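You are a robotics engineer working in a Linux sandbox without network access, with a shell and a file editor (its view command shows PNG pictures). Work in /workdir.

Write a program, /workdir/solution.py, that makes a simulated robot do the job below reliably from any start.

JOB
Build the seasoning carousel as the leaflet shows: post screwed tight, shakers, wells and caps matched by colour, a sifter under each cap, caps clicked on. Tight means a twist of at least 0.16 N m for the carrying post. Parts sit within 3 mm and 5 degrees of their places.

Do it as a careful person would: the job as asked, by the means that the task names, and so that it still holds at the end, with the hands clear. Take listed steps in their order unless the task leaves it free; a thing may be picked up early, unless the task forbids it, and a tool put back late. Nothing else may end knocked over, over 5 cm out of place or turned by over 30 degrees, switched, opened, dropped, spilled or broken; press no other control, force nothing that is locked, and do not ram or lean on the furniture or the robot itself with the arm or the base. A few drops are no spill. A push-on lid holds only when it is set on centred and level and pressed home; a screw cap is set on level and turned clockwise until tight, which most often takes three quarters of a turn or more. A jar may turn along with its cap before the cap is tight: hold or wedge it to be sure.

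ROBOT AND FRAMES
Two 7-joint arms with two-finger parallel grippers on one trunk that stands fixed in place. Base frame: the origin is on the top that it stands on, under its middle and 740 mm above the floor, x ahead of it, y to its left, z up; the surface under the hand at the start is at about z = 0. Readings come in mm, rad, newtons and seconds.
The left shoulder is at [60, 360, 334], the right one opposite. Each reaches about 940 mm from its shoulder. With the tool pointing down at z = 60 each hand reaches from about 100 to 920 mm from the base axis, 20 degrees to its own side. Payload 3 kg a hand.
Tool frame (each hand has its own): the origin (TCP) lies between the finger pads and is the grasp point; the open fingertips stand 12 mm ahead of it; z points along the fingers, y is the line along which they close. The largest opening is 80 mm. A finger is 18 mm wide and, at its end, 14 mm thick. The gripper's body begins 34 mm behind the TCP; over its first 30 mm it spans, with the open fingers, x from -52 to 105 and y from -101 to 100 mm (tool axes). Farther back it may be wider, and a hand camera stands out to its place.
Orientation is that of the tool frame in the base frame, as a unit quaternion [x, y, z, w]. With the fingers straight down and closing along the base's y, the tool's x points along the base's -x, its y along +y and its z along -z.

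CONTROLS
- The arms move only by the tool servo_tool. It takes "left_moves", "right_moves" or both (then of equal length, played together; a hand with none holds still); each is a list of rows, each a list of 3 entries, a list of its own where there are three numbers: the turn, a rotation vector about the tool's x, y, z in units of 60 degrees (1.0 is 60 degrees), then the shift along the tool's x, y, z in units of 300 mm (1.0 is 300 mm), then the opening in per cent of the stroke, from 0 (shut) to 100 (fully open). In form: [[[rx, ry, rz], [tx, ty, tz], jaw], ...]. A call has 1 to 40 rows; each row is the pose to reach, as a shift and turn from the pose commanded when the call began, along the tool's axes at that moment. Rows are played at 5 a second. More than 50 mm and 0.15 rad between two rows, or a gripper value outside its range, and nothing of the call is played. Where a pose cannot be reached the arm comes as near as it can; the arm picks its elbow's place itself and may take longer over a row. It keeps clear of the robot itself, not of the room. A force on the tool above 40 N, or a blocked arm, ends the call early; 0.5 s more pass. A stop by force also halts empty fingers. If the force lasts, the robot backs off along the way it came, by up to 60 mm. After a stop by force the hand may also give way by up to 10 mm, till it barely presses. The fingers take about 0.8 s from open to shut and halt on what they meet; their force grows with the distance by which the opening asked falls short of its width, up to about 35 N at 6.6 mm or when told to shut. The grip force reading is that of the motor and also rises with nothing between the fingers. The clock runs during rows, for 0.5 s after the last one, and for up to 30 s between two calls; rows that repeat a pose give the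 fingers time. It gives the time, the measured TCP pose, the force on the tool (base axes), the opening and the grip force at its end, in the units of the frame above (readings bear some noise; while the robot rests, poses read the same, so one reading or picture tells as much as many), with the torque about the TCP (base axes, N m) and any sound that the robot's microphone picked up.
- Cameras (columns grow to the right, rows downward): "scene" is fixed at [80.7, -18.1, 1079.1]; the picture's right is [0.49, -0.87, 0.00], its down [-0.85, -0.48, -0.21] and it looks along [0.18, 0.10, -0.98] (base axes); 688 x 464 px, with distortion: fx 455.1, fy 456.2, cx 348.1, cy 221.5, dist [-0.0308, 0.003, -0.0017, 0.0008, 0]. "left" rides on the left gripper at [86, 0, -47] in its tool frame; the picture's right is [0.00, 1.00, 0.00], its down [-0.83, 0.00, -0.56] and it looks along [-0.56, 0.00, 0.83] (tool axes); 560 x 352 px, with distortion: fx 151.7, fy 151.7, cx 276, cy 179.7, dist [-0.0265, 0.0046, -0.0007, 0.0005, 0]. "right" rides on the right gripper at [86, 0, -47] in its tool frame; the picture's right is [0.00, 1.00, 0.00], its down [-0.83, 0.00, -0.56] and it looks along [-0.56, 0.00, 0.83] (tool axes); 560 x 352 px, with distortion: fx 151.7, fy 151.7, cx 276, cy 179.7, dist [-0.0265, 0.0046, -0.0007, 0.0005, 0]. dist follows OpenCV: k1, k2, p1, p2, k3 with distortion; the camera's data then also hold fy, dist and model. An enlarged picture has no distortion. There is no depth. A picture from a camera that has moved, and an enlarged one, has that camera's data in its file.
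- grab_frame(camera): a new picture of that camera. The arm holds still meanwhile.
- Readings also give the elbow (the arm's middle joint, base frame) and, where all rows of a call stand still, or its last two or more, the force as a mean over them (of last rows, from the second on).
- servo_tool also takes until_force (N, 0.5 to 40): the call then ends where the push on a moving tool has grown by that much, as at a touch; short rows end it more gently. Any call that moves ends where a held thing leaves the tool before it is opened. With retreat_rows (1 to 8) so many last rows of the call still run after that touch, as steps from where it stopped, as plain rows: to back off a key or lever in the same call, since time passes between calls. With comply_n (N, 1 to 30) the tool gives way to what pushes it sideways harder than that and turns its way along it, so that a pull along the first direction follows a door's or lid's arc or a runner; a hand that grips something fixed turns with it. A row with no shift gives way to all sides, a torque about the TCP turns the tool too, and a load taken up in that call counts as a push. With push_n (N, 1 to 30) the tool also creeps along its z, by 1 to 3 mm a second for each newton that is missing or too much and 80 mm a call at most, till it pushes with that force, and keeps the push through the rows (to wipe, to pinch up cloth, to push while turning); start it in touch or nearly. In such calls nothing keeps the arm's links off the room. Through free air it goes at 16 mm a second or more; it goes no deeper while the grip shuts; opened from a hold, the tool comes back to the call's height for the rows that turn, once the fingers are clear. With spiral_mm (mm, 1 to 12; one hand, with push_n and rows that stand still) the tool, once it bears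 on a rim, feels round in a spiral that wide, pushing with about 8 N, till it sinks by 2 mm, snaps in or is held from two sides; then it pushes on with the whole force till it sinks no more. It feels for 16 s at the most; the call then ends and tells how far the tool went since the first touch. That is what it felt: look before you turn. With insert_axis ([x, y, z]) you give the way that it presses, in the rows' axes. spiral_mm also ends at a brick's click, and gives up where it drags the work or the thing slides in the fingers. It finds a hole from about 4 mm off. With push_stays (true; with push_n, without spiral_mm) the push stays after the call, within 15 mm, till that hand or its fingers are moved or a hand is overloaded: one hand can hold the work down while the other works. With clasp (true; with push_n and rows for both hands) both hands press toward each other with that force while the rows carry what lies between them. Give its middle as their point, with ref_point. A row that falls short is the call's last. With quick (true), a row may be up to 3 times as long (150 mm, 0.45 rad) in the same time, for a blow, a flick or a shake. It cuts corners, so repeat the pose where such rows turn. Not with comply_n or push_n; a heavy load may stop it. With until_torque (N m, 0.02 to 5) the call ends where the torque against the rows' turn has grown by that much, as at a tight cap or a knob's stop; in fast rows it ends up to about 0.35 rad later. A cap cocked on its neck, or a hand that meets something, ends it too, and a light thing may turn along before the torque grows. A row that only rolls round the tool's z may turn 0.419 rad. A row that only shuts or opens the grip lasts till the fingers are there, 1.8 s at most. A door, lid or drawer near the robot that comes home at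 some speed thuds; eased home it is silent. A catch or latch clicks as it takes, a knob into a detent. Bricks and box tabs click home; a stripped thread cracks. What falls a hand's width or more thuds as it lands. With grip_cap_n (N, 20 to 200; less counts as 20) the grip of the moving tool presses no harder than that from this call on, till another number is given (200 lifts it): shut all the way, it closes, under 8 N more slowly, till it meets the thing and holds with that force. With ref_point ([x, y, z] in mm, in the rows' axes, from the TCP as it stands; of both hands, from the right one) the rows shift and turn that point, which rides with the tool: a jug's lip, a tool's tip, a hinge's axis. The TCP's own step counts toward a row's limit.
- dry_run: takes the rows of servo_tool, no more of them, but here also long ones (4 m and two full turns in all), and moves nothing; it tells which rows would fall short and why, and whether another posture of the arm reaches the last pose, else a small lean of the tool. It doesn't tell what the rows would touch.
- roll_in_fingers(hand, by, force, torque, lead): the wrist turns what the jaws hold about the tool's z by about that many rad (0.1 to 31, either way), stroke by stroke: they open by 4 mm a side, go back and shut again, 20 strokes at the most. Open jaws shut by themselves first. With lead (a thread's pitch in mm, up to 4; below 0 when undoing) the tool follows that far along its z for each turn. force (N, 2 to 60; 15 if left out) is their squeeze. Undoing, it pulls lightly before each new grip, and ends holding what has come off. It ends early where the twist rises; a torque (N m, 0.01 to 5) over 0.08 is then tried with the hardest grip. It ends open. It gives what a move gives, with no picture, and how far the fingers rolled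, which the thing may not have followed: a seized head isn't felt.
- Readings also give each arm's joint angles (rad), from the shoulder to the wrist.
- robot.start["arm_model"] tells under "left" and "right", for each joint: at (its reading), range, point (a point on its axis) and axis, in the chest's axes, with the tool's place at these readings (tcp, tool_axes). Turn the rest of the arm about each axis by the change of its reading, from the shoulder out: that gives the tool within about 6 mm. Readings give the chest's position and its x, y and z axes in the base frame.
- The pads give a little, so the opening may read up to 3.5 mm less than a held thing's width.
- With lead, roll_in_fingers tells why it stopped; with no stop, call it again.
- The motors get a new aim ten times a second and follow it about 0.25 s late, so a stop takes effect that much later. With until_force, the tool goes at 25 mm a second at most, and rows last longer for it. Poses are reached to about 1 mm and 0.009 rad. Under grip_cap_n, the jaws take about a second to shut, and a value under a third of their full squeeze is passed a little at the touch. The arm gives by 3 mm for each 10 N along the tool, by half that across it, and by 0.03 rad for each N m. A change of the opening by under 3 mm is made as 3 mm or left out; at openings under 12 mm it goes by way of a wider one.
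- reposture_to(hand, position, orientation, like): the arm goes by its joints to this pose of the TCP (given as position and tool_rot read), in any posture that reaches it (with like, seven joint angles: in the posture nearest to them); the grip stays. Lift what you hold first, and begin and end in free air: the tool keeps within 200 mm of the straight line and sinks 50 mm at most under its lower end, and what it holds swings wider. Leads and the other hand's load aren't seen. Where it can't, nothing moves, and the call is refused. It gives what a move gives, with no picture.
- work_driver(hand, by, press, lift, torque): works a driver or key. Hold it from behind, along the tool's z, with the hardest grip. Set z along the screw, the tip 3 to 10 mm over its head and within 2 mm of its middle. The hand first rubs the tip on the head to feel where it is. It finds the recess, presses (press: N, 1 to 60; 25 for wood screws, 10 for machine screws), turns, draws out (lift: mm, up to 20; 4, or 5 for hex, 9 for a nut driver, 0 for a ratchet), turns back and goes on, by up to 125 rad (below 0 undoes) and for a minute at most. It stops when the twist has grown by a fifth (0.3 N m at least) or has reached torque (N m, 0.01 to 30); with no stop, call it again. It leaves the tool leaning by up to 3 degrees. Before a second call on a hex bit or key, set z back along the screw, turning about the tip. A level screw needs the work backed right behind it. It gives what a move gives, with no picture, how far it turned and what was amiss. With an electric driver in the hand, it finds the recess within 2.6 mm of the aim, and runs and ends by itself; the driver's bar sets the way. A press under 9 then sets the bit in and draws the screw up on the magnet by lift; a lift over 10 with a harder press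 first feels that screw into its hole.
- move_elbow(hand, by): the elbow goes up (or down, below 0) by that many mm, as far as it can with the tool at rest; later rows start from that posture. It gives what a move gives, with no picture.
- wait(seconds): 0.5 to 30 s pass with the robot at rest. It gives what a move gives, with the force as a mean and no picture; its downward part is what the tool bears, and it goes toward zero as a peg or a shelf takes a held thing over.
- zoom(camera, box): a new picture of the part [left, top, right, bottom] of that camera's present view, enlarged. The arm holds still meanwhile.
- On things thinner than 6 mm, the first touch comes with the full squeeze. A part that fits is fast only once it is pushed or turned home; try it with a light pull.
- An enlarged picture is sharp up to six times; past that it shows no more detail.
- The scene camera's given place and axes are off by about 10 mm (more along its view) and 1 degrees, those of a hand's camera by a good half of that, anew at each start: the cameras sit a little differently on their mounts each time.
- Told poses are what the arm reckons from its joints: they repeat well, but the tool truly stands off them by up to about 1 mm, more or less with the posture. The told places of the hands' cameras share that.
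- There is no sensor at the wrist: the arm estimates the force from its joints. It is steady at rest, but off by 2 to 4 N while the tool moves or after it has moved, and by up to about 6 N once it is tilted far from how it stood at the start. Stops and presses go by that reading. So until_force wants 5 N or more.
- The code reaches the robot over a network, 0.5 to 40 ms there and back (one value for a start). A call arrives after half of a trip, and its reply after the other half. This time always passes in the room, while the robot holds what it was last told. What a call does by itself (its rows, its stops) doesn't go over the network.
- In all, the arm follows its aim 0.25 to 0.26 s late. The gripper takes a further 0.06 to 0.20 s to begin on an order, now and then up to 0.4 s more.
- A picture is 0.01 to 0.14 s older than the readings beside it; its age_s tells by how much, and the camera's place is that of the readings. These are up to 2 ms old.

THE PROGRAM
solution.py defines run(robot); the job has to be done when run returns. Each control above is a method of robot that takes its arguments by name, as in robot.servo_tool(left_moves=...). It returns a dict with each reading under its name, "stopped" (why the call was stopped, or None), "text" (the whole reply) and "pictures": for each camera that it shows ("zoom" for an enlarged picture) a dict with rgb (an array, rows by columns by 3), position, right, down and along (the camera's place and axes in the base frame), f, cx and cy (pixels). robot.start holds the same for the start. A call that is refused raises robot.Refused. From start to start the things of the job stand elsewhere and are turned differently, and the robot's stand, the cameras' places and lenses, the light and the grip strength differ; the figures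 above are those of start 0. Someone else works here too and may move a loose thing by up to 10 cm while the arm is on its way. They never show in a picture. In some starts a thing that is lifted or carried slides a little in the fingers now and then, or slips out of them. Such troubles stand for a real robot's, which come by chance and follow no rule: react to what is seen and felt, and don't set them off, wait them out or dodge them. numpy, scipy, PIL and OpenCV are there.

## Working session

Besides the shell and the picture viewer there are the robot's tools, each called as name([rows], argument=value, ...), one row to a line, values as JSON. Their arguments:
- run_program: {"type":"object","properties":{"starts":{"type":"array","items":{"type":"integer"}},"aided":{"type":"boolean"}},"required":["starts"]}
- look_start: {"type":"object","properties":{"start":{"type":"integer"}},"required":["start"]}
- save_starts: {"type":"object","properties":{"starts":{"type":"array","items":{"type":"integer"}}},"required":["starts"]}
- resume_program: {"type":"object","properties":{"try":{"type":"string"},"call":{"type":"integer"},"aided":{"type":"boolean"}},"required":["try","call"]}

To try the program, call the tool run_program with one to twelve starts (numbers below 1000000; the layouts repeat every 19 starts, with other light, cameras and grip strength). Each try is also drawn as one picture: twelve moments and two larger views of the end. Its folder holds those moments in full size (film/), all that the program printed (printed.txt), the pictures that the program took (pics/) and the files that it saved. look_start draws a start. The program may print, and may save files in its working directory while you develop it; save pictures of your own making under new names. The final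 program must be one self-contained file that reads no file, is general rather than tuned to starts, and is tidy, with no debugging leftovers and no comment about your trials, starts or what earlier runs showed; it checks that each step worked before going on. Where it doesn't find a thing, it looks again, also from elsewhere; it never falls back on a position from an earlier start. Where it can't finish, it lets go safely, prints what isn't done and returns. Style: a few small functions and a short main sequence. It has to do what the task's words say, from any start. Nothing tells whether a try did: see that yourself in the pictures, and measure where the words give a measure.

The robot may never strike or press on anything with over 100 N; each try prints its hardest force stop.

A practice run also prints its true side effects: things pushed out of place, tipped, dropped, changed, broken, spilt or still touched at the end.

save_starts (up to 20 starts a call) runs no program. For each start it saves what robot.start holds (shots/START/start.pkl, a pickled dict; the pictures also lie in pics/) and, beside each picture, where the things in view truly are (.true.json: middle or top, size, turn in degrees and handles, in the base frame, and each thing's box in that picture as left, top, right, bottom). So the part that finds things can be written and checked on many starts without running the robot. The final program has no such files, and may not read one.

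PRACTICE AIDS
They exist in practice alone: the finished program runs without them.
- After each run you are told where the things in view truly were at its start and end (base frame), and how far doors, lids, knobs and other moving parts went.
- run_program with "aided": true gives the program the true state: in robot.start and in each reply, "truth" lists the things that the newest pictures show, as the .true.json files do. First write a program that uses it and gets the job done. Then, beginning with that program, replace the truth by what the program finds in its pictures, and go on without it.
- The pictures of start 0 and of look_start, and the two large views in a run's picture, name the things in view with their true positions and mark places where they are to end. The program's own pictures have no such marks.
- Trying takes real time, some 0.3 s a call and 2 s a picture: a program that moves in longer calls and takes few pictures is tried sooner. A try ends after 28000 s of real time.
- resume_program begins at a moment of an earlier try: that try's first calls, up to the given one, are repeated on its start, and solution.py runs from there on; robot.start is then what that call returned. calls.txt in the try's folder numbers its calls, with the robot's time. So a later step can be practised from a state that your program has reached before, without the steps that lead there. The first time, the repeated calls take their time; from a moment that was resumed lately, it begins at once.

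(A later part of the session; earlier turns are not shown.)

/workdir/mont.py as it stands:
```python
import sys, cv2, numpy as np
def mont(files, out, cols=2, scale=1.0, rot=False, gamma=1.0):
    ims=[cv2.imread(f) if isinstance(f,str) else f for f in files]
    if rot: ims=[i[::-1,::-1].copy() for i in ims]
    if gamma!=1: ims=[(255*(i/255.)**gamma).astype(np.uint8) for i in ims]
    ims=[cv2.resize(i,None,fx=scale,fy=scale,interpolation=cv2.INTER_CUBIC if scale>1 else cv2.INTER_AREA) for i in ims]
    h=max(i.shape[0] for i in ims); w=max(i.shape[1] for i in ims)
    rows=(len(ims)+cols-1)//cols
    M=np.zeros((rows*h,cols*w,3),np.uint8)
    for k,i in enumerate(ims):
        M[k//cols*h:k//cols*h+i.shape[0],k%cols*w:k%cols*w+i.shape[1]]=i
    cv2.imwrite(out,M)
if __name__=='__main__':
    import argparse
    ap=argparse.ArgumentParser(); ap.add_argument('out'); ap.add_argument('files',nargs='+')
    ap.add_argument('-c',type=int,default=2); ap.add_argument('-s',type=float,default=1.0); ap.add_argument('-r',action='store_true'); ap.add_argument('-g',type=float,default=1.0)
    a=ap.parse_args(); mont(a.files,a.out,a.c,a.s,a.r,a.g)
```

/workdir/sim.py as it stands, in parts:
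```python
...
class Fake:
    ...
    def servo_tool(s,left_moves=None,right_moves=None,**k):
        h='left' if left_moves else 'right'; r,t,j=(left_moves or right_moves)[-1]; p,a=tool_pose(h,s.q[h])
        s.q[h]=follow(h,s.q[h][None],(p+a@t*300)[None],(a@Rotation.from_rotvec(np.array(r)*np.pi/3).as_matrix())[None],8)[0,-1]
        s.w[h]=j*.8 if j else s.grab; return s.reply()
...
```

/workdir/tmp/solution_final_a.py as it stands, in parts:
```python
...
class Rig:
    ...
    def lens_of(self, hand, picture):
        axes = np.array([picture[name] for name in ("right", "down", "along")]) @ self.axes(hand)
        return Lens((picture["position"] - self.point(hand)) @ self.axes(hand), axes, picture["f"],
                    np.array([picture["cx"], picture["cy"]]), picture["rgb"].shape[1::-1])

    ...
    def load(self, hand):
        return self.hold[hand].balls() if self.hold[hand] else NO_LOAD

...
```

View /workdir/tmp/m.png

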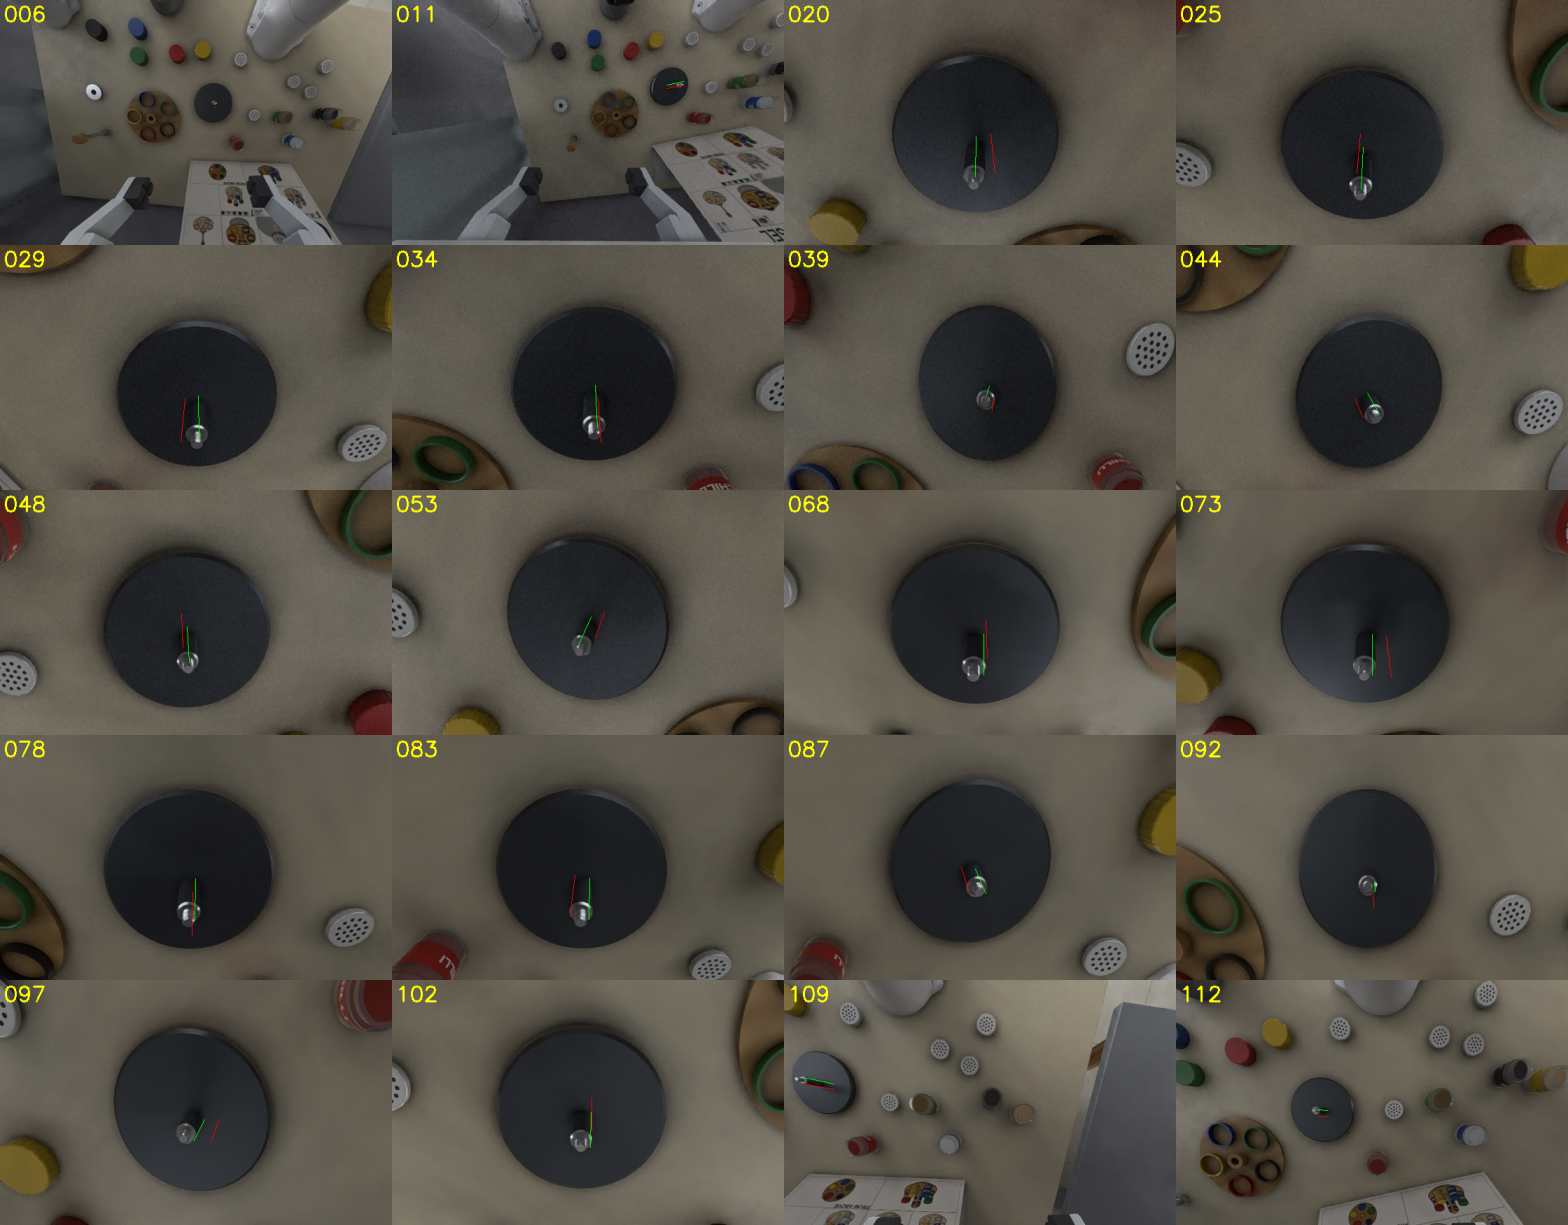

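```bash
cd /workdir && cat > tmp/where.py <<'P'
import glob,json,cv2,numpy as np,sys
sys.path.insert(0,'.')
from mont import mont
lo,hi=int(sys.argv[1]),int(sys.argv[2])
ims=[]
for f in sorted(glob.glob('runs/048_start1015/pics/*_zoom.json')):
    n=f.split('/')[-1][:3]
    if not lo<=int(n)<=hi: continue
    d=json.load(open(f)); im=cv2.imread(f[:-5]+'.png')
    A=np.array([d['right'],d['down'],d['along']]); p=np.array(d['position'])
    def pr(P):
        q=(P-p)@A.T; return q[...,:2]/q[...,2:]*d['f']+[d['cx'],d['cy']], q[...,2]
    c,z=pr(np.array([305,190,30.]))
    if z<=0 or not(0<c[0]<im.shape[1] and 0<c[1]<im.shape[0]): continue
    for x,col in((300,(0,255,0)),(313,(0,0,255))):
        u,_=pr(np.array([[x,190,0.],[x,190,68.]]))
        cv2.line(im,tuple(u[0].astype(int).tolist()),tuple(u[1].astype(int).tolist()),col,1)
    cv2.putText(im,n+' y%d'%p[1],(5,30),0,1,(0,255,255),2)
    ims.append(im)
mont(ims,'tmp/m.png',4,0.8)
P
python tmp/where.py 156 320; sed -n 150,290p runs/048_start1015/calls.txt | awk '{printf "%s:%s(%s) ",$1,substr($4,1,4),$2}'
```

```text
150:repo(234.7) 151:wait(235.7) 152:zoom(235.7) 153:repo(237.4) 154:repo(239.8) 155:repo(241.3) 156:repo(243.6) 157:wait(244.6) 158:zoom(244.7) 159:repo(246.4) 160:repo(248.0) 161:wait(249.1) 162:zoom(249.1) 163:repo(267.3) 164:repo(268.9) 165:repo(270.6) 166:wait(271.6) 167:zoom(271.6) 168:repo(273.5) 169:wait(274.5) 170:zoom(274.5) 171:repo(276.0) 172:repo(277.3) 173:wait(278.3) 174:zoom(278.4) 175:repo(310.4) 176:repo(312.9) 177:repo(314.7) 178:repo(316.4) 179:wait(317.4) 180:zoom(317.4) 181:repo(319.1) 182:repo(320.7) 183:repo(322.3) 184:wait(323.3) 185:zoom(323.4) 186:repo(324.8) 187:wait(325.8) 188:zoom(325.8) 189:repo(327.5) 190:repo(329.3) 191:repo(330.9) 192:repo(332.6) 193:repo(334.4) 194:wait(335.4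) 195:zoom(335.4) 196:repo(345.4) 197:repo(347.2) 198:repo(349.0) 199:repo(350.9) 200:repo(353.4) 201:repo(355.1) 202:repo(356.8) 203:wait(357.9) 204:zoom(357.9) 205:serv(361.7) 206:wait(362.7) 207:zoom(362.7) 208:serv(364.4) 209:serv(365.9) 210:wait(366.9) 211:zoom(366.9) 212:serv(368.9) 213:serv(370.6) 214:repo(372.5) 215:repo(374.2) 216:repo(375.1) 217:wait(376.2) 218:zoom(376.2) 219:serv(379.8) 220:serv(382.7) 221:serv(384.1) 222:serv(385.2) 223:serv(386.7) 224:wait(387.7) 225:zoom(387.8) 226:repo(390.1) 227:repo(391.6) 228:wait(392.6) 229:zoom(392.6) 230:serv(396.2) 231:wait(397.3) 232:zoom(397.3) 233:serv(400.1) 234:serv(401.6) 235:wait(402.6) 236:zoom(402.7) 237:serv(404.6) 238:serv(406.4) 239:repo(408.0) 240:wait(409.0) 241:zoom(409.0) 242:serv(412.6) 243:serv(419.2) 244:wait(420.2) 245:zoom(420.2) 246:serv(421.8) 247:serv(423.8) 248:serv(425.5) 249:wait(426.5) 250:zoom(426.5) 251:serv(428.1) 252:repo(431.2) 253:wait(432.2) 254:zoom(432.2) 255:serv(436.0) 256:wait(437.0) 257:zoom(437.1) 258:serv(438.9) 259:serv(441.0) 260:wait(442.0) 261:zoom(442.0) 262:serv(443.4) 263:serv(445.1) 264:repo(446.9) 265:wait(448.0) 266:zoom(448.0) 267:wait(449.1) 268:zoom(449.1) 269:serv(452.8) 270:serv(456.4) 271:roll(519.4) 272:roll(567.9) 273:wait(568.9) 274:zoom(568.9) 275:serv(570.3) 276:serv(571.7) 277:serv(574.0) 278:serv(575.5) 279:repo(576.7) 280:wait(577.7) 281:zoom(577.7) 282:repo(582.3) 283:repo(584.1) 284:repo(585.9) 285:repo(587.6) 286:repo(589.2) 287:wait(590.3) 288:zoom(590.3) 289:serv(594.1) 290:wait(595.1) 
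```

View /workdir/tmp/m.png

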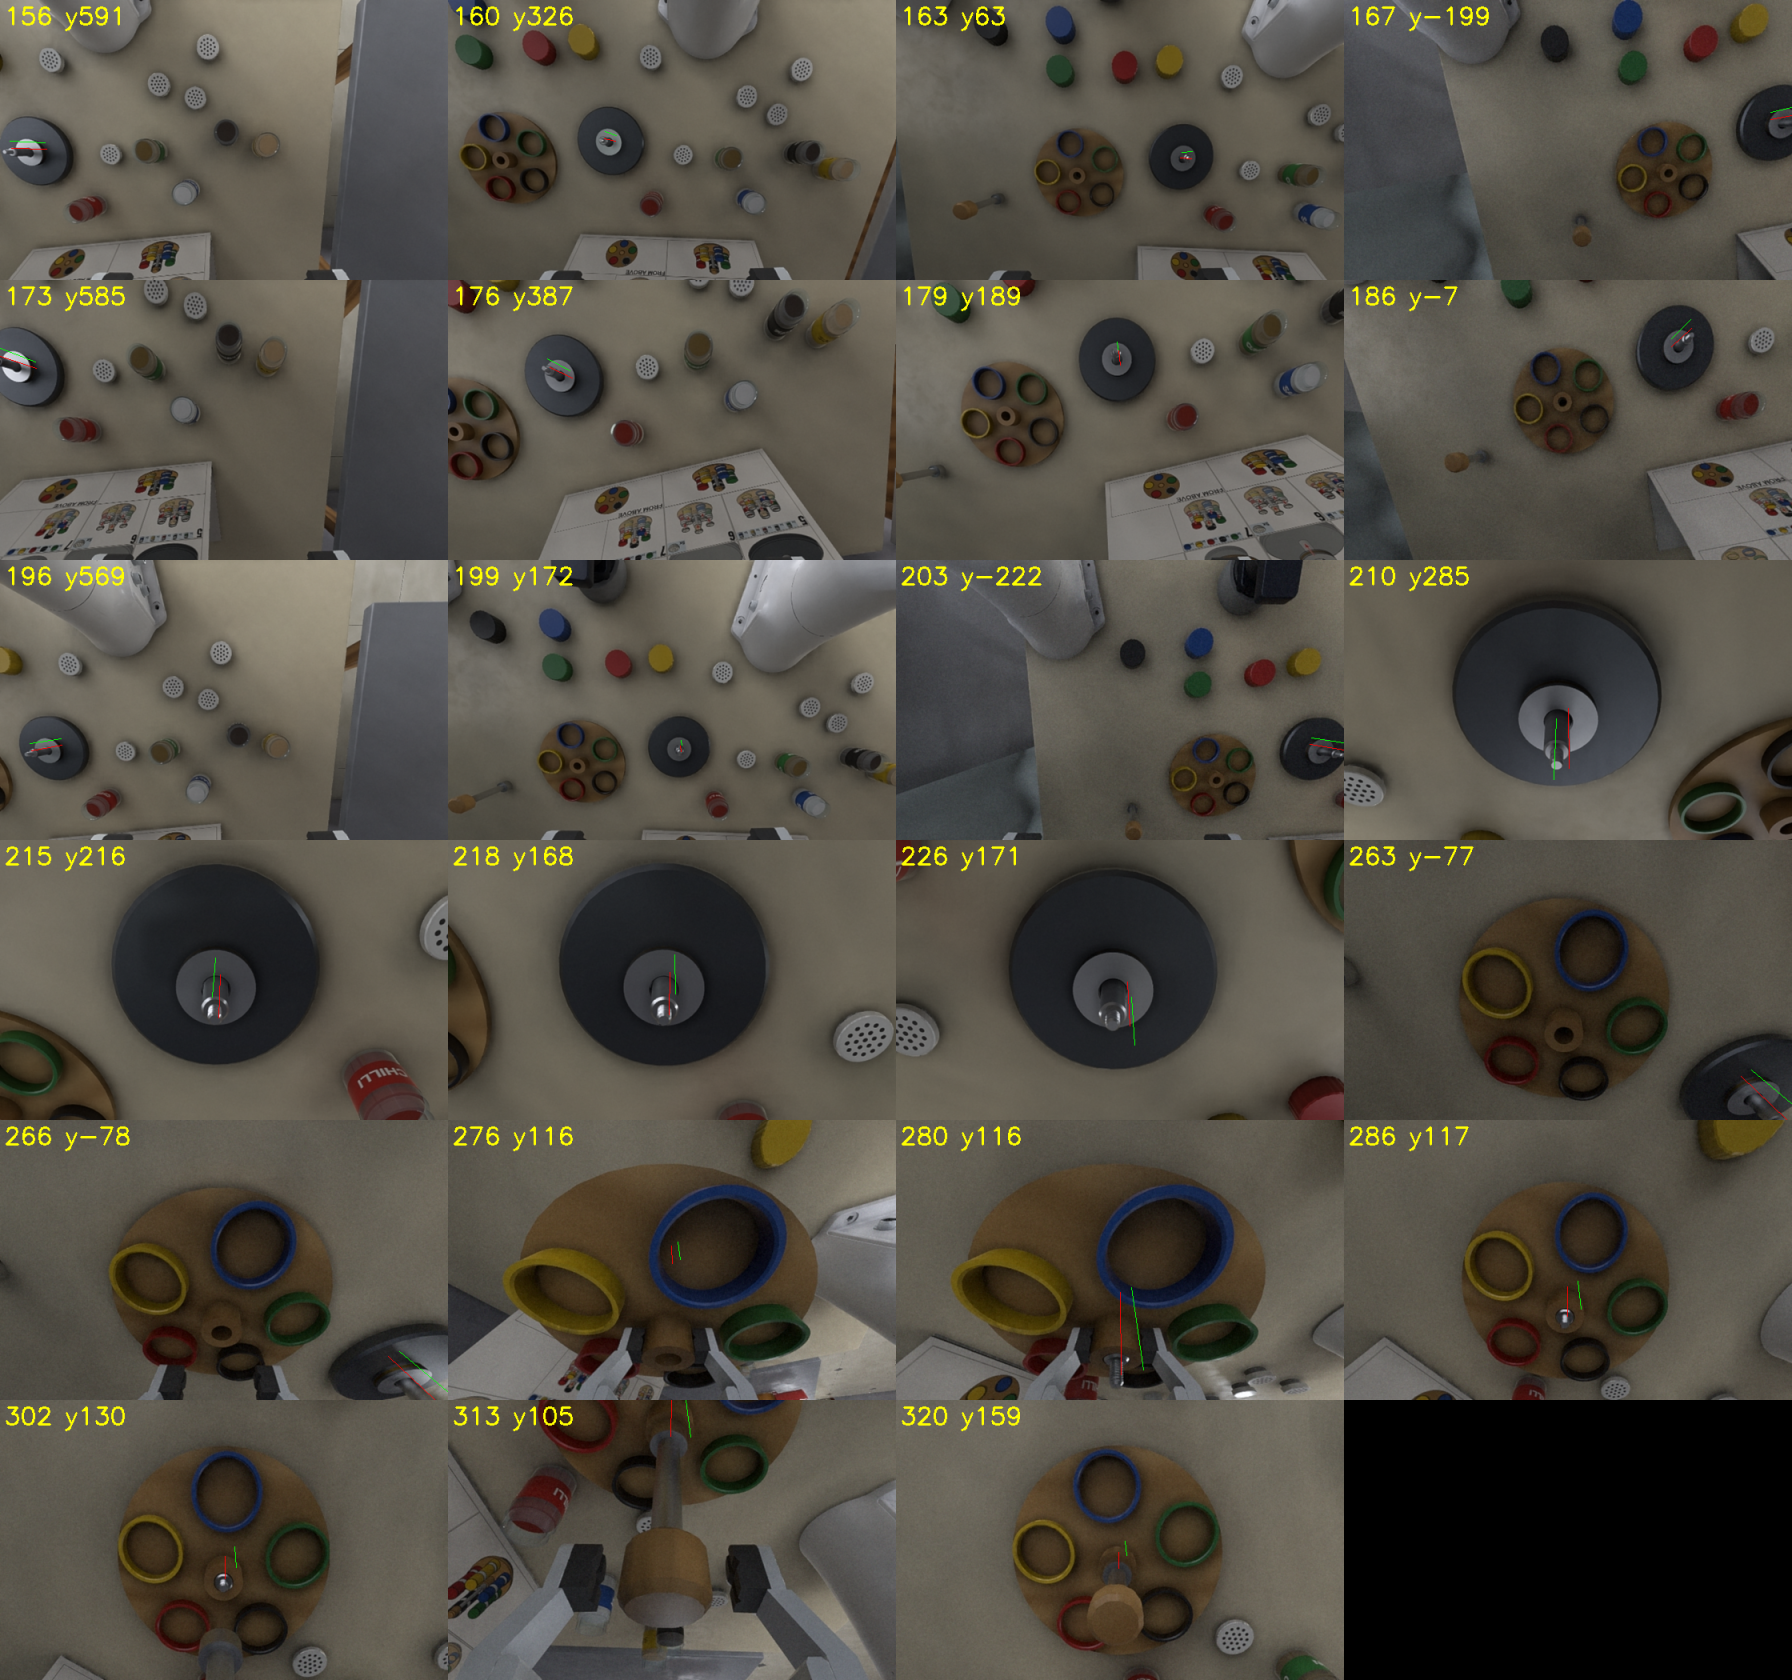

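```bash
cd /workdir && python - <<'P'
import glob,json,cv2,numpy as np
from mont import mont
ims=[]
for f in sorted(glob.glob('runs/048_start1015/pics/*_zoom.json')):
    n=f.split('/')[-1][:3]
    if not 116<=int(n)<=156: continue
    d=json.load(open(f)); im=cv2.imread(f[:-5]+'.png')
    A=np.array([d['right'],d['down'],d['along']]); p=np.array(d['position'])
    def pr(P):
        q=(P-p)@A.T; return q[...,:2]/q[...,2:]*d['f']+[d['cx'],d['cy']], q[...,2]
    for x,col in((300,(0,255,0)),(313,(0,0,255))):
        u,z=pr(np.array([[x,190,0.],[x,190,68.]]))
        if z.min()>0 and abs(u).max()<3000: cv2.line(im,tuple(u[0].astype(int).tolist()),tuple(u[1].astype(int).tolist()),col,1)
    cv2.putText(im,n+' %s'%np.round(p),(5,30),0,.8,(0,255,255),2)
    print(n,p,d['along'])
    ims.append(im)
mont(ims,'tmp/m.png',3,1.0)
P
sed -n 108,152p runs/048_start1015/calls.txt | awk '{printf "%s:%s(%s) ",$1,substr($4,1,4),$2}'; echo; sed -n '/^def take_stock/,/^$/p' src/*.py; cat src/j_strays.py | sed -n 1,400p | grep -n "^def "
```

```text
116 [325.4  45.3 430.3] [0.2103, 0.0275, -0.9773]
120 [ 324.4 -218.4  429.9] [0.2124, -0.0294, -0.9767]
126 [ 299.3 -124.9  173.6] [0.099, -0.7498, -0.6542]
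130 [ 300.9 -143.8  101.8] [0.0993, -0.7499, -0.6541]
134 [ 302.  -144.3   38.3] [0.0967, -0.7543, -0.6494]
142 [414.4 190.9 196.1] [-0.7567, 0.0031, -0.6537]
145 [414.4 190.9 196.1] [-0.7567, 0.0031, -0.6538]
156 [325.5 591.6 429.7] [0.2065, -0.002, -0.9784]
108:zoom(164.6) 109:serv(167.8) 110:serv(169.2) 111:wait(170.2) 112:zoom(170.2) 113:serv(172.6) 114:serv(175.1) 115:repo(176.9) 116:repo(178.7) 117:repo(180.5) 118:wait(181.6) 119:zoom(181.6) 120:wait(182.7) 121:zoom(182.7) 122:serv(186.3) 123:serv(192.2) 124:serv(194.1) 125:serv(195.7) 126:serv(197.4) 127:repo(199.2) 128:repo(201.1) 129:repo(202.9) 130:wait(203.9) 131:zoom(203.9) 132:repo(205.4) 133:wait(206.5) 134:zoom(206.5) 135:repo(208.6) 136:wait(209.7) 137:zoom(209.7) 138:repo(212.5) 139:repo(214.4) 140:wait(215.4) 141:zoom(215.4) 142:repo(225.6) 143:repo(228.0) 144:repo(229.6) 145:wait(230.6) 146:zoom(230.6) 147:repo(231.8) 148:wait(232.8) 149:zoom(232.8) 150:repo(234.7) 151:wait(235.7) 152:zoom(235.7) 
def take_stock(rig, colour):
    """Surveys the table and searches for what is missing; after a fall, a part at a new place gets a close look."""
    room, known = rig.room, rig.room.loose()
    views = survey(rig)
    if room.shaken and room.find(WELL, mounted=True):
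        follow_turntable(views, room)
    for part in room.loose() if room.shaken else []:
        if all(old.kind is not part.kind or norm(old.base - part.base) > 8 for old in known):
            room.parts.remove(part)
            recover(rig, part.kind, [part.middle()])
    for kind in LOOSE_KINDS:
        for _ in range(room.missing(kind)):
            seats = [seat.middle() for seat in open_seats(room, kind) if seat.colour == colour]
            recover(rig, kind, search_table(rig, kind, views) + seats)

22:def extent(kind, axis, direction):
29:def pose_scores(views, kind, poses, slack):
47:def possible(room, kind, poses):
66:def cover_known(room, views, kind):
81:def best_poses(rig, views, kind, poses, slacks):
105:def search_table(rig, kind, views, count=200000):
121:def hollowness(views, middle, axis):
132:def views_round(rig, kind, near):
143:def measure_stray(rig, kind, near):
161:def across_holds(part, pose):
176:def stand_in(part, pose):
183:def end_holds(part, pose):
190:def turned_holds(hold):
204:def plan_turn(rig, part, pose):
220:def clear_round(rig, part, pose):
232:def turn_over(rig, part, pose):
249:def open_seats(room, kind):
255:def see_to(rig, kind, near):
274:def recover(rig, kind, places):
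283:def take_stock(rig, colour):
```

View /workdir/tmp/m.png

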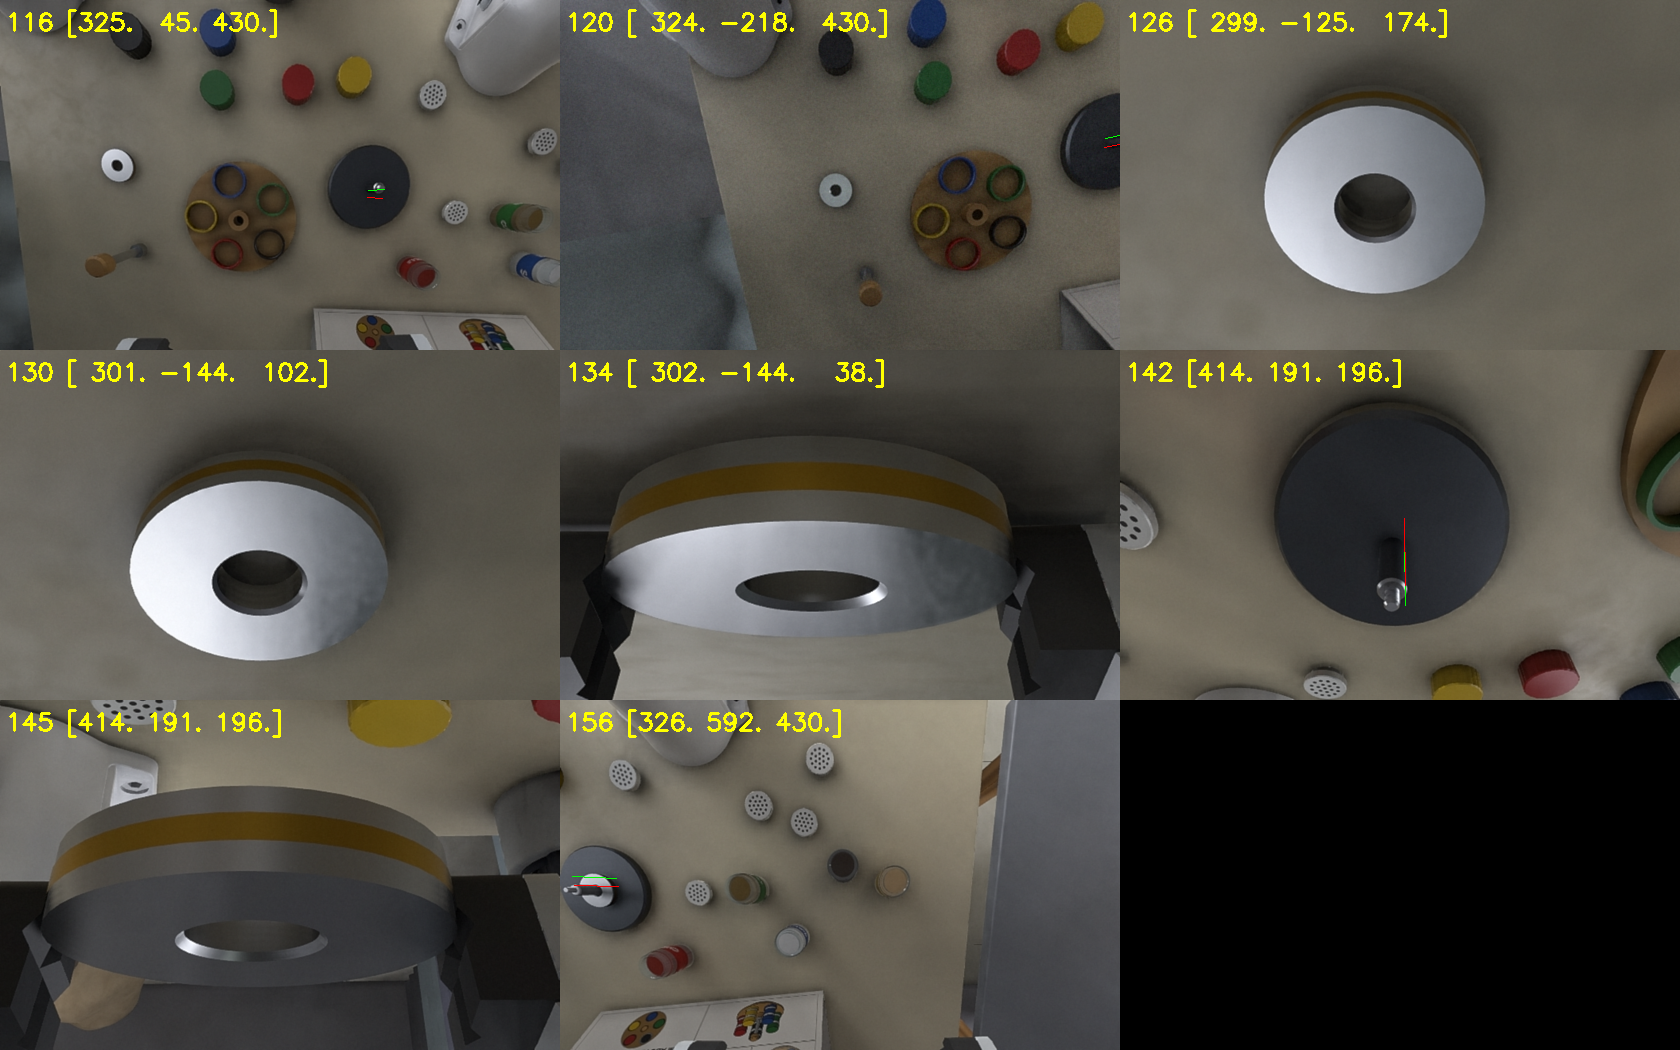

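```bash
cd /workdir && cat > solution.py <<'P'
def run(robot):
    print(robot.start["text"][:1500])
    print({k: robot.start.get(k) for k in ("stopped", "left_width", "right_width", "left_position", "right_position", "left_ft_force", "right_ft_force")})
    robot.grab_frame(camera="right")
    robot.grab_frame(camera="left")
    robot.grab_frame(camera="scene")
P
grep -n "SPARE_GAP\b.*=\|BACK_OFF\b.*=" src/*.py | head
```

```text
src/h_plan.py:5:BACK_OFF = 75.0
src/h_plan.py:6:SPARE_GAP = 10.0
```

resume_program(try="048_start1015", call=123)

```text
start 1015: the program ran to its end; ended at 192 s after 3 calls; force stops 0; side effects: sc foot is still touched; picture: runs/049_start1015/film.png
truly, at the start (base frame, mm): thrust bearing middle [314.0, -239.0, 5.0], turned -55.0 degrees; turntable middle [380.0, -25.0, 15.0], turned -70.0 degrees; salt shaker middle [401.0, 504.0, 34.0], turned -118.0 degrees; sugar shaker middle [311.0, 665.0, 34.0], turned -95.0 degrees; sifter middle [322.0, 348.0, 8.0], turned -124.0 degrees; chilli shaker middle [432.0, 294.0, 34.0], turned -89.0 degrees; sifter middle [192.0, 461.0, 8.0], turned -89.0 degrees; pepper shaker middle [287.0, 590.0, 34.0], turned -85.0 degrees; sifter middle [217.0, 530.0, 8.0], turned -101.0 degrees; cumin shaker middle [318.0, 440.0, 34.0], turned -111.0 degrees; sifter middle [131.0, 558.0, 8.0], turned -121.0 degrees; carrying post middle [459.0, -207.0, 54.0], turned -88.0 degrees; shaker cap middle [138.0, 132.0, 11.0], turned -109.0 degrees; shaker cap middle [159.0, 48.0, 11.0], turned -73.0 degrees; shaker cap middle [124.0, -211.0, 11.0], turned -78.0 degrees; shaker cap middle [182.0, -77.0, 11.0], turned -85.0 degrees
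truly, at the end (base frame, mm): thrust bearing middle [301.0, 190.0, 21.0], turned -154.0 degrees; turntable middle [380.0, -25.0, 15.0], turned -70.0 degrees; salt shaker middle [401.0, 504.0, 34.0], turned -118.0 degrees; sifter middle [147.0, 261.0, 8.0], turned -113.0 degrees; sugar shaker middle [311.0, 665.0, 34.0], turned -95.0 degrees; sifter middle [322.0, 348.0, 8.0], turned -124.0 degrees; chilli shaker middle [432.0, 294.0, 34.0], turned -89.0 degrees; sifter middle [192.0, 461.0, 8.0], turned -89.0 degrees; pepper shaker middle [287.0, 590.0, 34.0], turned -85.0 degrees; sifter middle [217.0, 530.0, 8.0], turned -101.0 degrees; cumin shaker middle [318.0, 440.0, 34.0], turned -111.0 degrees; sifter middle [131.0, 558.0, 8.0], turned -121.0 degrees; carrying post middle [459.0, -207.0, 54.0], turned -88.0 degrees; shaker cap middle [104.0, -80.0, 11.0], turned -83.0 degrees; shaker cap middle [138.0, 132.0, 11.0], turned -109.0 degrees; shaker cap middle [159.0, 48.0, 11.0], turned -73.0 degrees
time_s: 192.2
left_position: [300.9, 189.3, 46.0]
left_tool_rot: [0.992, -0.002, -0.128, 0.001]
left_ft_force: [2.0, -2.1, 1.6]
left_ft_torque: [0.16, 0.22, 0.14]
left_width: 24.4
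left_gripper_force: 0.0
left_joint angles: [0.703, 0.131, -0.072, 2.868, 0.443, 0.384, -2.948]
left_elbow: [158.1, 284.8, 636.9]
right_position: [262.3, -339.8, 587.0]
right_tool_rot: [-0.051, 0.998, 0.002, 0.022]
right_ft_force: [-0.5, 0.4, -1.2]
right_ft_torque: [-0.24, -0.02, 0.11]
right_width: 80.1
right_gripper_force: 0.0
right_joint angles: [0.094, -1.002, 0.0, 2.201, 0.003, 1.897, -0.007]
right_elbow: [-160.9, -380.9, 574.0]
left joints allow a turn about the tool's z of: [0.698, -5.411]
chest position: [0.1, 0.1, 334.0]
chest axes: [[1.0, 0.0, 0.0], [0.0, 1.0, 0.0], [0.0, 0.0, 1.0]]
stopped in row 28 (left hand): the held thing left the tool; the commanded pose is now the measured one
{'stopped': 'stopped in row 28 (left hand): the held thing left the tool; the commanded pose is now the measured one', 'left_width': 24.4, 'right_width': 80.1, 'left_position': [300.9, 189.3, 46.0], 'right_position': [262.3, -339.8, 587.0], 'left_ft_force': [2.0, -2.1, 1.6], 'right_ft_force': [-0.5, 0.4, -1.2]}
```

resume_program(try="048_start1015", call=125)

```text
start 1015: the program ran to its end; ended at 197 s after 3 calls; force stops 0; side effects: sc bearing is still touched; picture: runs/050_start1015/film.png
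truly, at the start (base frame, mm): thrust bearing middle [314.0, -239.0, 5.0], turned -55.0 degrees; turntable middle [380.0, -25.0, 15.0], turned -70.0 degrees; salt shaker middle [401.0, 504.0, 34.0], turned -118.0 degrees; sugar shaker middle [311.0, 665.0, 34.0], turned -95.0 degrees; sifter middle [322.0, 348.0, 8.0], turned -124.0 degrees; chilli shaker middle [432.0, 294.0, 34.0], turned -89.0 degrees; sifter middle [192.0, 461.0, 8.0], turned -89.0 degrees; pepper shaker middle [287.0, 590.0, 34.0], turned -85.0 degrees; sifter middle [217.0, 530.0, 8.0], turned -101.0 degrees; cumin shaker middle [318.0, 440.0, 34.0], turned -111.0 degrees; sifter middle [131.0, 558.0, 8.0], turned -121.0 degrees; carrying post middle [459.0, -207.0, 54.0], turned -88.0 degrees; shaker cap middle [138.0, 132.0, 11.0], turned -109.0 degrees; shaker cap middle [159.0, 48.0, 11.0], turned -73.0 degrees; shaker cap middle [124.0, -211.0, 11.0], turned -78.0 degrees; shaker cap middle [182.0, -77.0, 11.0], turned -85.0 degrees
truly, at the end (base frame, mm): thrust bearing middle [321.0, 190.0, 155.0], turned -152.0 degrees; turntable middle [380.0, -25.0, 15.0], turned -70.0 degrees; salt shaker middle [401.0, 504.0, 34.0], turned -118.0 degrees; sifter middle [147.0, 261.0, 8.0], turned -113.0 degrees; sugar shaker middle [311.0, 665.0, 34.0], turned -95.0 degrees; sifter middle [322.0, 348.0, 8.0], turned -124.0 degrees; chilli shaker middle [432.0, 294.0, 34.0], turned -89.0 degrees; sifter middle [192.0, 461.0, 8.0], turned -89.0 degrees; pepper shaker middle [287.0, 590.0, 34.0], turned -85.0 degrees; sifter middle [217.0, 530.0, 8.0], turned -101.0 degrees; cumin shaker middle [318.0, 440.0, 34.0], turned -111.0 degrees; sifter middle [131.0, 558.0, 8.0], turned -121.0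 degrees; carrying post middle [459.0, -207.0, 54.0], turned -88.0 degrees; shaker cap middle [104.0, -80.0, 11.0], turned -83.0 degrees; shaker cap middle [138.0, 132.0, 11.0], turned -109.0 degrees; shaker cap middle [159.0, 48.0, 11.0], turned -73.0 degrees
time_s: 196.5
left_position: [320.3, 190.1, 165.3]
left_tool_rot: [0.991, 0.003, -0.134, 0.0]
left_ft_force: [0.9, -0.8, -3.8]
left_ft_torque: [0.08, 0.28, 0.03]
left_width: 51.2
left_gripper_force: 32.9
left_joint angles: [0.63, -0.283, -0.115, 2.836, 0.14, 0.824, -2.721]
left_elbow: [58.1, 372.8, 659.9]
right_position: [262.3, -339.8, 587.0]
right_tool_rot: [-0.051, 0.998, 0.002, 0.022]
right_ft_force: [-0.5, 0.5, -1.1]
right_ft_torque: [-0.25, 0.0, 0.11]
right_width: 80.1
right_gripper_force: 0.0
right_joint angles: [0.094, -1.002, 0.0, 2.201, 0.003, 1.899, -0.007]
right_elbow: [-160.9, -380.9, 574.0]
left joints allow a turn about the tool's z of: [1.047, -5.411]
chest position: [0.1, 0.1, 334.0]
chest axes: [[1.0, 0.0, 0.0], [0.0, 1.0, 0.0], [0.0, 0.0, 1.0]]
{'stopped': None, 'left_width': 51.2, 'right_width': 80.1, 'left_position': [320.3, 190.1, 165.3], 'right_position': [262.3, -339.8, 587.0], 'left_ft_force': [0.9, -0.8, -3.8], 'right_ft_force': [-0.5, 0.5, -1.1]}
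```

```bash
cd /workdir && cp tmp/solution_final_a.py solution.py && ls -d runs/049* runs/050*; ls runs/050*/pics | tail
```

```text
runs/049_start1015
runs/050_start1015
153_right.json
153_right.png
154_left.json
154_left.png
155_scene.json
155_scene.png
```

```bash
cd /workdir && cat > solution.py <<'P'
import numpy as np
from scipy.spatial.transform import Rotation
def run(robot):
    r = robot.start
    print(r["stopped"], r["left_width"])
    R = Rotation.from_quat(r["left_tool_rot"]).as_matrix()
    d = R.T @ np.array([0, 0, 100.0]) / 300
    r = robot.servo_tool(left_moves=[[[0, 0, 0], (d * s / 12).tolist(), 0] for s in range(1, 13)])
    print(r["stopped"], r["left_width"], r["left_gripper_force"], r["left_position"], r["left_ft_force"])
    robot.grab_frame(camera="left")
    robot.grab_frame(camera="right")
P
```

```text
(no output)
```

resume_program(try="048_start1015", call=123)

```text
start 1015: the program ran to its end; ended at 196 s after 3 calls; force stops 0; side effects: sc bearing is still touched; picture: runs/051_start1015/film.png
truly, at the start (base frame, mm): thrust bearing middle [314.0, -239.0, 5.0], turned -55.0 degrees; turntable middle [380.0, -25.0, 15.0], turned -70.0 degrees; salt shaker middle [401.0, 504.0, 34.0], turned -118.0 degrees; sugar shaker middle [311.0, 665.0, 34.0], turned -95.0 degrees; sifter middle [322.0, 348.0, 8.0], turned -124.0 degrees; chilli shaker middle [432.0, 294.0, 34.0], turned -89.0 degrees; sifter middle [192.0, 461.0, 8.0], turned -89.0 degrees; pepper shaker middle [287.0, 590.0, 34.0], turned -85.0 degrees; sifter middle [217.0, 530.0, 8.0], turned -101.0 degrees; cumin shaker middle [318.0, 440.0, 34.0], turned -111.0 degrees; sifter middle [131.0, 558.0, 8.0], turned -121.0 degrees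; carrying post middle [459.0, -207.0, 54.0], turned -88.0 degrees; shaker cap middle [138.0, 132.0, 11.0], turned -109.0 degrees; shaker cap middle [159.0, 48.0, 11.0], turned -73.0 degrees; shaker cap middle [124.0, -211.0, 11.0], turned -78.0 degrees; shaker cap middle [182.0, -77.0, 11.0], turned -85.0 degrees
truly, at the end (base frame, mm): thrust bearing middle [300.0, 190.0, 129.0], turned -153.0 degrees; turntable middle [380.0, -25.0, 15.0], turned -70.0 degrees; salt shaker middle [401.0, 504.0, 34.0], turned -118.0 degrees; sifter middle [147.0, 261.0, 8.0], turned -113.0 degrees; sugar shaker middle [311.0, 665.0, 34.0], turned -95.0 degrees; sifter middle [322.0, 348.0, 8.0], turned -124.0 degrees; chilli shaker middle [432.0, 294.0, 34.0], turned -89.0 degrees; sifter middle [192.0, 461.0, 8.0], turned -89.0 degrees; pepper shaker middle [287.0, 590.0, 34.0], turned -85.0 degrees; sifter middle [217.0, 530.0, 8.0], turned -101.0 degrees; cumin shaker middle [318.0, 440.0, 34.0], turned -111.0 degrees; sifter middle [131.0, 558.0, 8.0], turned -121.0 degrees; carrying post middle [459.0, -207.0, 54.0], turned -88.0 degrees; shaker cap middle [104.0, -80.0, 11.0], turned -83.0 degrees; shaker cap middle [138.0, 132.0, 11.0], turned -109.0 degrees; shaker cap middle [159.0, 48.0, 11.0], turned -73.0 degrees
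None 51.2
None 51.2 33.0 [300.3, 190.4, 139.1] [0.7, 0.5, -3.8]
```

```bash
cd /workdir && cp tmp/solution_final_a.py solution.py && cat src/j_strays.py | sed -n 195,300p; sed -n '/^def travel/,/^$/p;/^def park/,/^$/p' src/*.py; grep -n "check_held\|holds(rig" src/*.py
```

```text
        turned = replace(hold, lean=upright - tilt, tilt=tilt)
        axes = tool_axes(0, turned.lean)
        axis = axes @ hold.axis()
        resting = extent(kind, axis, -UP) - kind.height / 2 * axis[2]
        drop = max(2.5 - ((gripper[:, :3] - hold.base) @ axes[2] - gripper[:, 3]).min() - resting, 0)
        if -60 < turned.lean < 95 and drop < 3 + kind.settles / 3:
            yield abs(tilt) / 45 + 3 * (abs(tilt) > kind.settles) + drop / 10, turned, resting + drop


def plan_turn(rig, part, pose):
    """A move that takes a fallen part to a bare place and turns it toward upright, and the hold and goal there."""
    spots, options = free_spots(rig.room, part, (pose[:3] * [1, 1, 0] + BETWEEN_ARMS) / 2)[:3], []
    ways = [(hold, yaws, list(turned_holds(hold))) for hold, yaws in across_holds(part, pose)]
    ways += [(hold, yaws, [(6, hold, 0)]) for hold, yaws in end_holds(part, pose)]
    for (hold, yaws, endings), hand in itertools.product(ways, HANDS):
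        picks = reaches(rig, hand, hold, hold.part.base, yaws)
        options += [(LEANS[hold.lean].cost + cost + picks[1].min(), hand, hold, picks, turned, height)
                    for cost, turned, height in endings if len(picks[1])]
    for (_, hand, hold, picks, turned, height), spot in itertools.product(sorted(options, key=lambda o: o[0]), spots):
        move = pair_up(rig, hand, hold, picks, reaches(rig, hand, turned, spot + height * UP))
        if move:
            return move, turned, spot + height * UP
    raise Trouble(f"the fallen {part} is out of reach")


def clear_round(rig, part, pose):
    """Sets aside the parts that keep the hands from a fallen part."""
    takes = [(hand, *way) for way in [*across_holds(part, pose), *end_holds(part, pose)] for hand in HANDS]
    others, fallen = blockers(rig, part, takes), replace(stand_in(part, pose), mounted=True)
    rig.room.parts.append(fallen)
    try:
        for other in others:
            set_aside(rig, other, other.base, [fallen])
    finally:
        rig.room.parts.remove(fallen)


def turn_over(rig, part, pose):
    """Moves a fallen part and turns it toward upright; gives the point at which to look for it then."""
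    clear_round(rig, part, pose)
    move, turned, goal = plan_turn(rig, part, pose)
    hand = move.hand
    with close_work(rig, hand, [move.pick] * 2):
        grasp(rig, hand, move.hold)
    rig.hold[hand] = turned
    with close_work(rig, hand, [move.place] * 2):
        lower(rig, hand, goal, 1.5)
        middle = held_base(rig, hand) + turned.part.kind.height / 2 * rig.axes(hand) @ turned.axis()
        let_go(rig, hand)
    free_hand(rig, hand)
    rig.room.parts.remove(turned.part)
    return np.append(middle[:2], min(middle[2], max(part.kind.height / 2, 20)))


def open_seats(room, kind):
    """For each colour whose seat is ready for a part of a kind, that part as it would sit there."""
    return [Part(kind, under.base + kind.rise * UP, under.colour, True) for under in room.find(kind.under, mounted=True)
            if not room.find(kind, under.colour, mounted=True)]


def see_to(rig, kind, near):
    """Turns a fallen part till it stands on the table, unless it has fallen just into its seat."""
    room = rig.room
    for _ in range(5):
        pose, views = measure_stray(rig, kind, near)
        part = Part(kind, pose[:3] - kind.height / 2 * pose[3:])
        if kind.paint:
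            names = [name for name in COLOURS if not room.find(kind, name) + room.find(kind, name, mounted=True)]
            part.colour = deal_colours(paint_of(views, kind, part.base), names)[0]
        seats = [seat for seat in open_seats(room, kind)
                 if kind not in (POST, CAP) and part.colour in ("", seat.colour)]
        for standing in seats + [replace(part, base=part.base * [1, 1, 0])]:
            off = np.abs(part.base - standing.base)
            if pose[5] > (0.995 if standing.mounted else 0.985) and off[2] < 2.5 and norm(off) < 6:
                return room.parts.append(standing)
        near = turn_over(rig, part, pose)
    raise Trouble(f"the {part} does not stand up")


def recover(rig, kind, places):
    """Looks for a fallen part at one place after the other; tells whether it was found."""
    for near in places:
        with suppress(Lost):
            see_to(rig, kind, near)
            return True
    return False


def take_stock(rig, colour):
    """Surveys the table and searches for what is missing; after a fall, a part at a new place gets a close look."""
    room, known = rig.room, rig.room.loose()
    views = survey(rig)
    if room.shaken and room.find(WELL, mounted=True):
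        follow_turntable(views, room)
    for part in room.loose() if room.shaken else []:
        if all(old.kind is not part.kind or norm(old.base - part.base) > 8 for old in known):
            room.parts.remove(part)
            recover(rig, part.kind, [part.middle()])
    for kind in LOOSE_KINDS:
        for _ in range(room.missing(kind)):
            seats = [seat.middle() for seat in open_seats(room, kind) if seat.colour == colour]
            recover(rig, kind, search_table(rig, kind, views) + seats)
def travel(rig, hand, goals):
    """Goes to the first of the postures that a clear way leads to."""
    for goal in goals:
        way = plan_way(rig, hand, rig.joints(hand), goal, rig.load(hand))
        if way and drive(rig, hand, way):
            return goal
    raise Trouble(f"no clear way for the {hand} arm")

def park(rig, hand):
    if np.abs(rig.joints(hand) - PARKED).max() > 0.25:
        travel(rig, hand, [PARKED] * 4)

src/i_hands.py:9:def holds(rig, hand):
src/i_hands.py:13:def check_held(rig, hand):
src/i_hands.py:14:    if rig.hold[hand] and not holds(rig, hand):
src/i_hands.py:22:    check_held(rig, hand)
src/i_hands.py:35:    check_held(rig, hand)
src/i_hands.py:74:        check_held(rig, hand)
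src/i_hands.py:90:    check_held(rig, hand)
src/i_hands.py:102:    check_held(rig, hand)
src/i_hands.py:111:    check_held(rig, hand)
src/i_hands.py:178:        check_held(rig, hand)
src/i_hands.py:252:    if holds(rig, hand):
```

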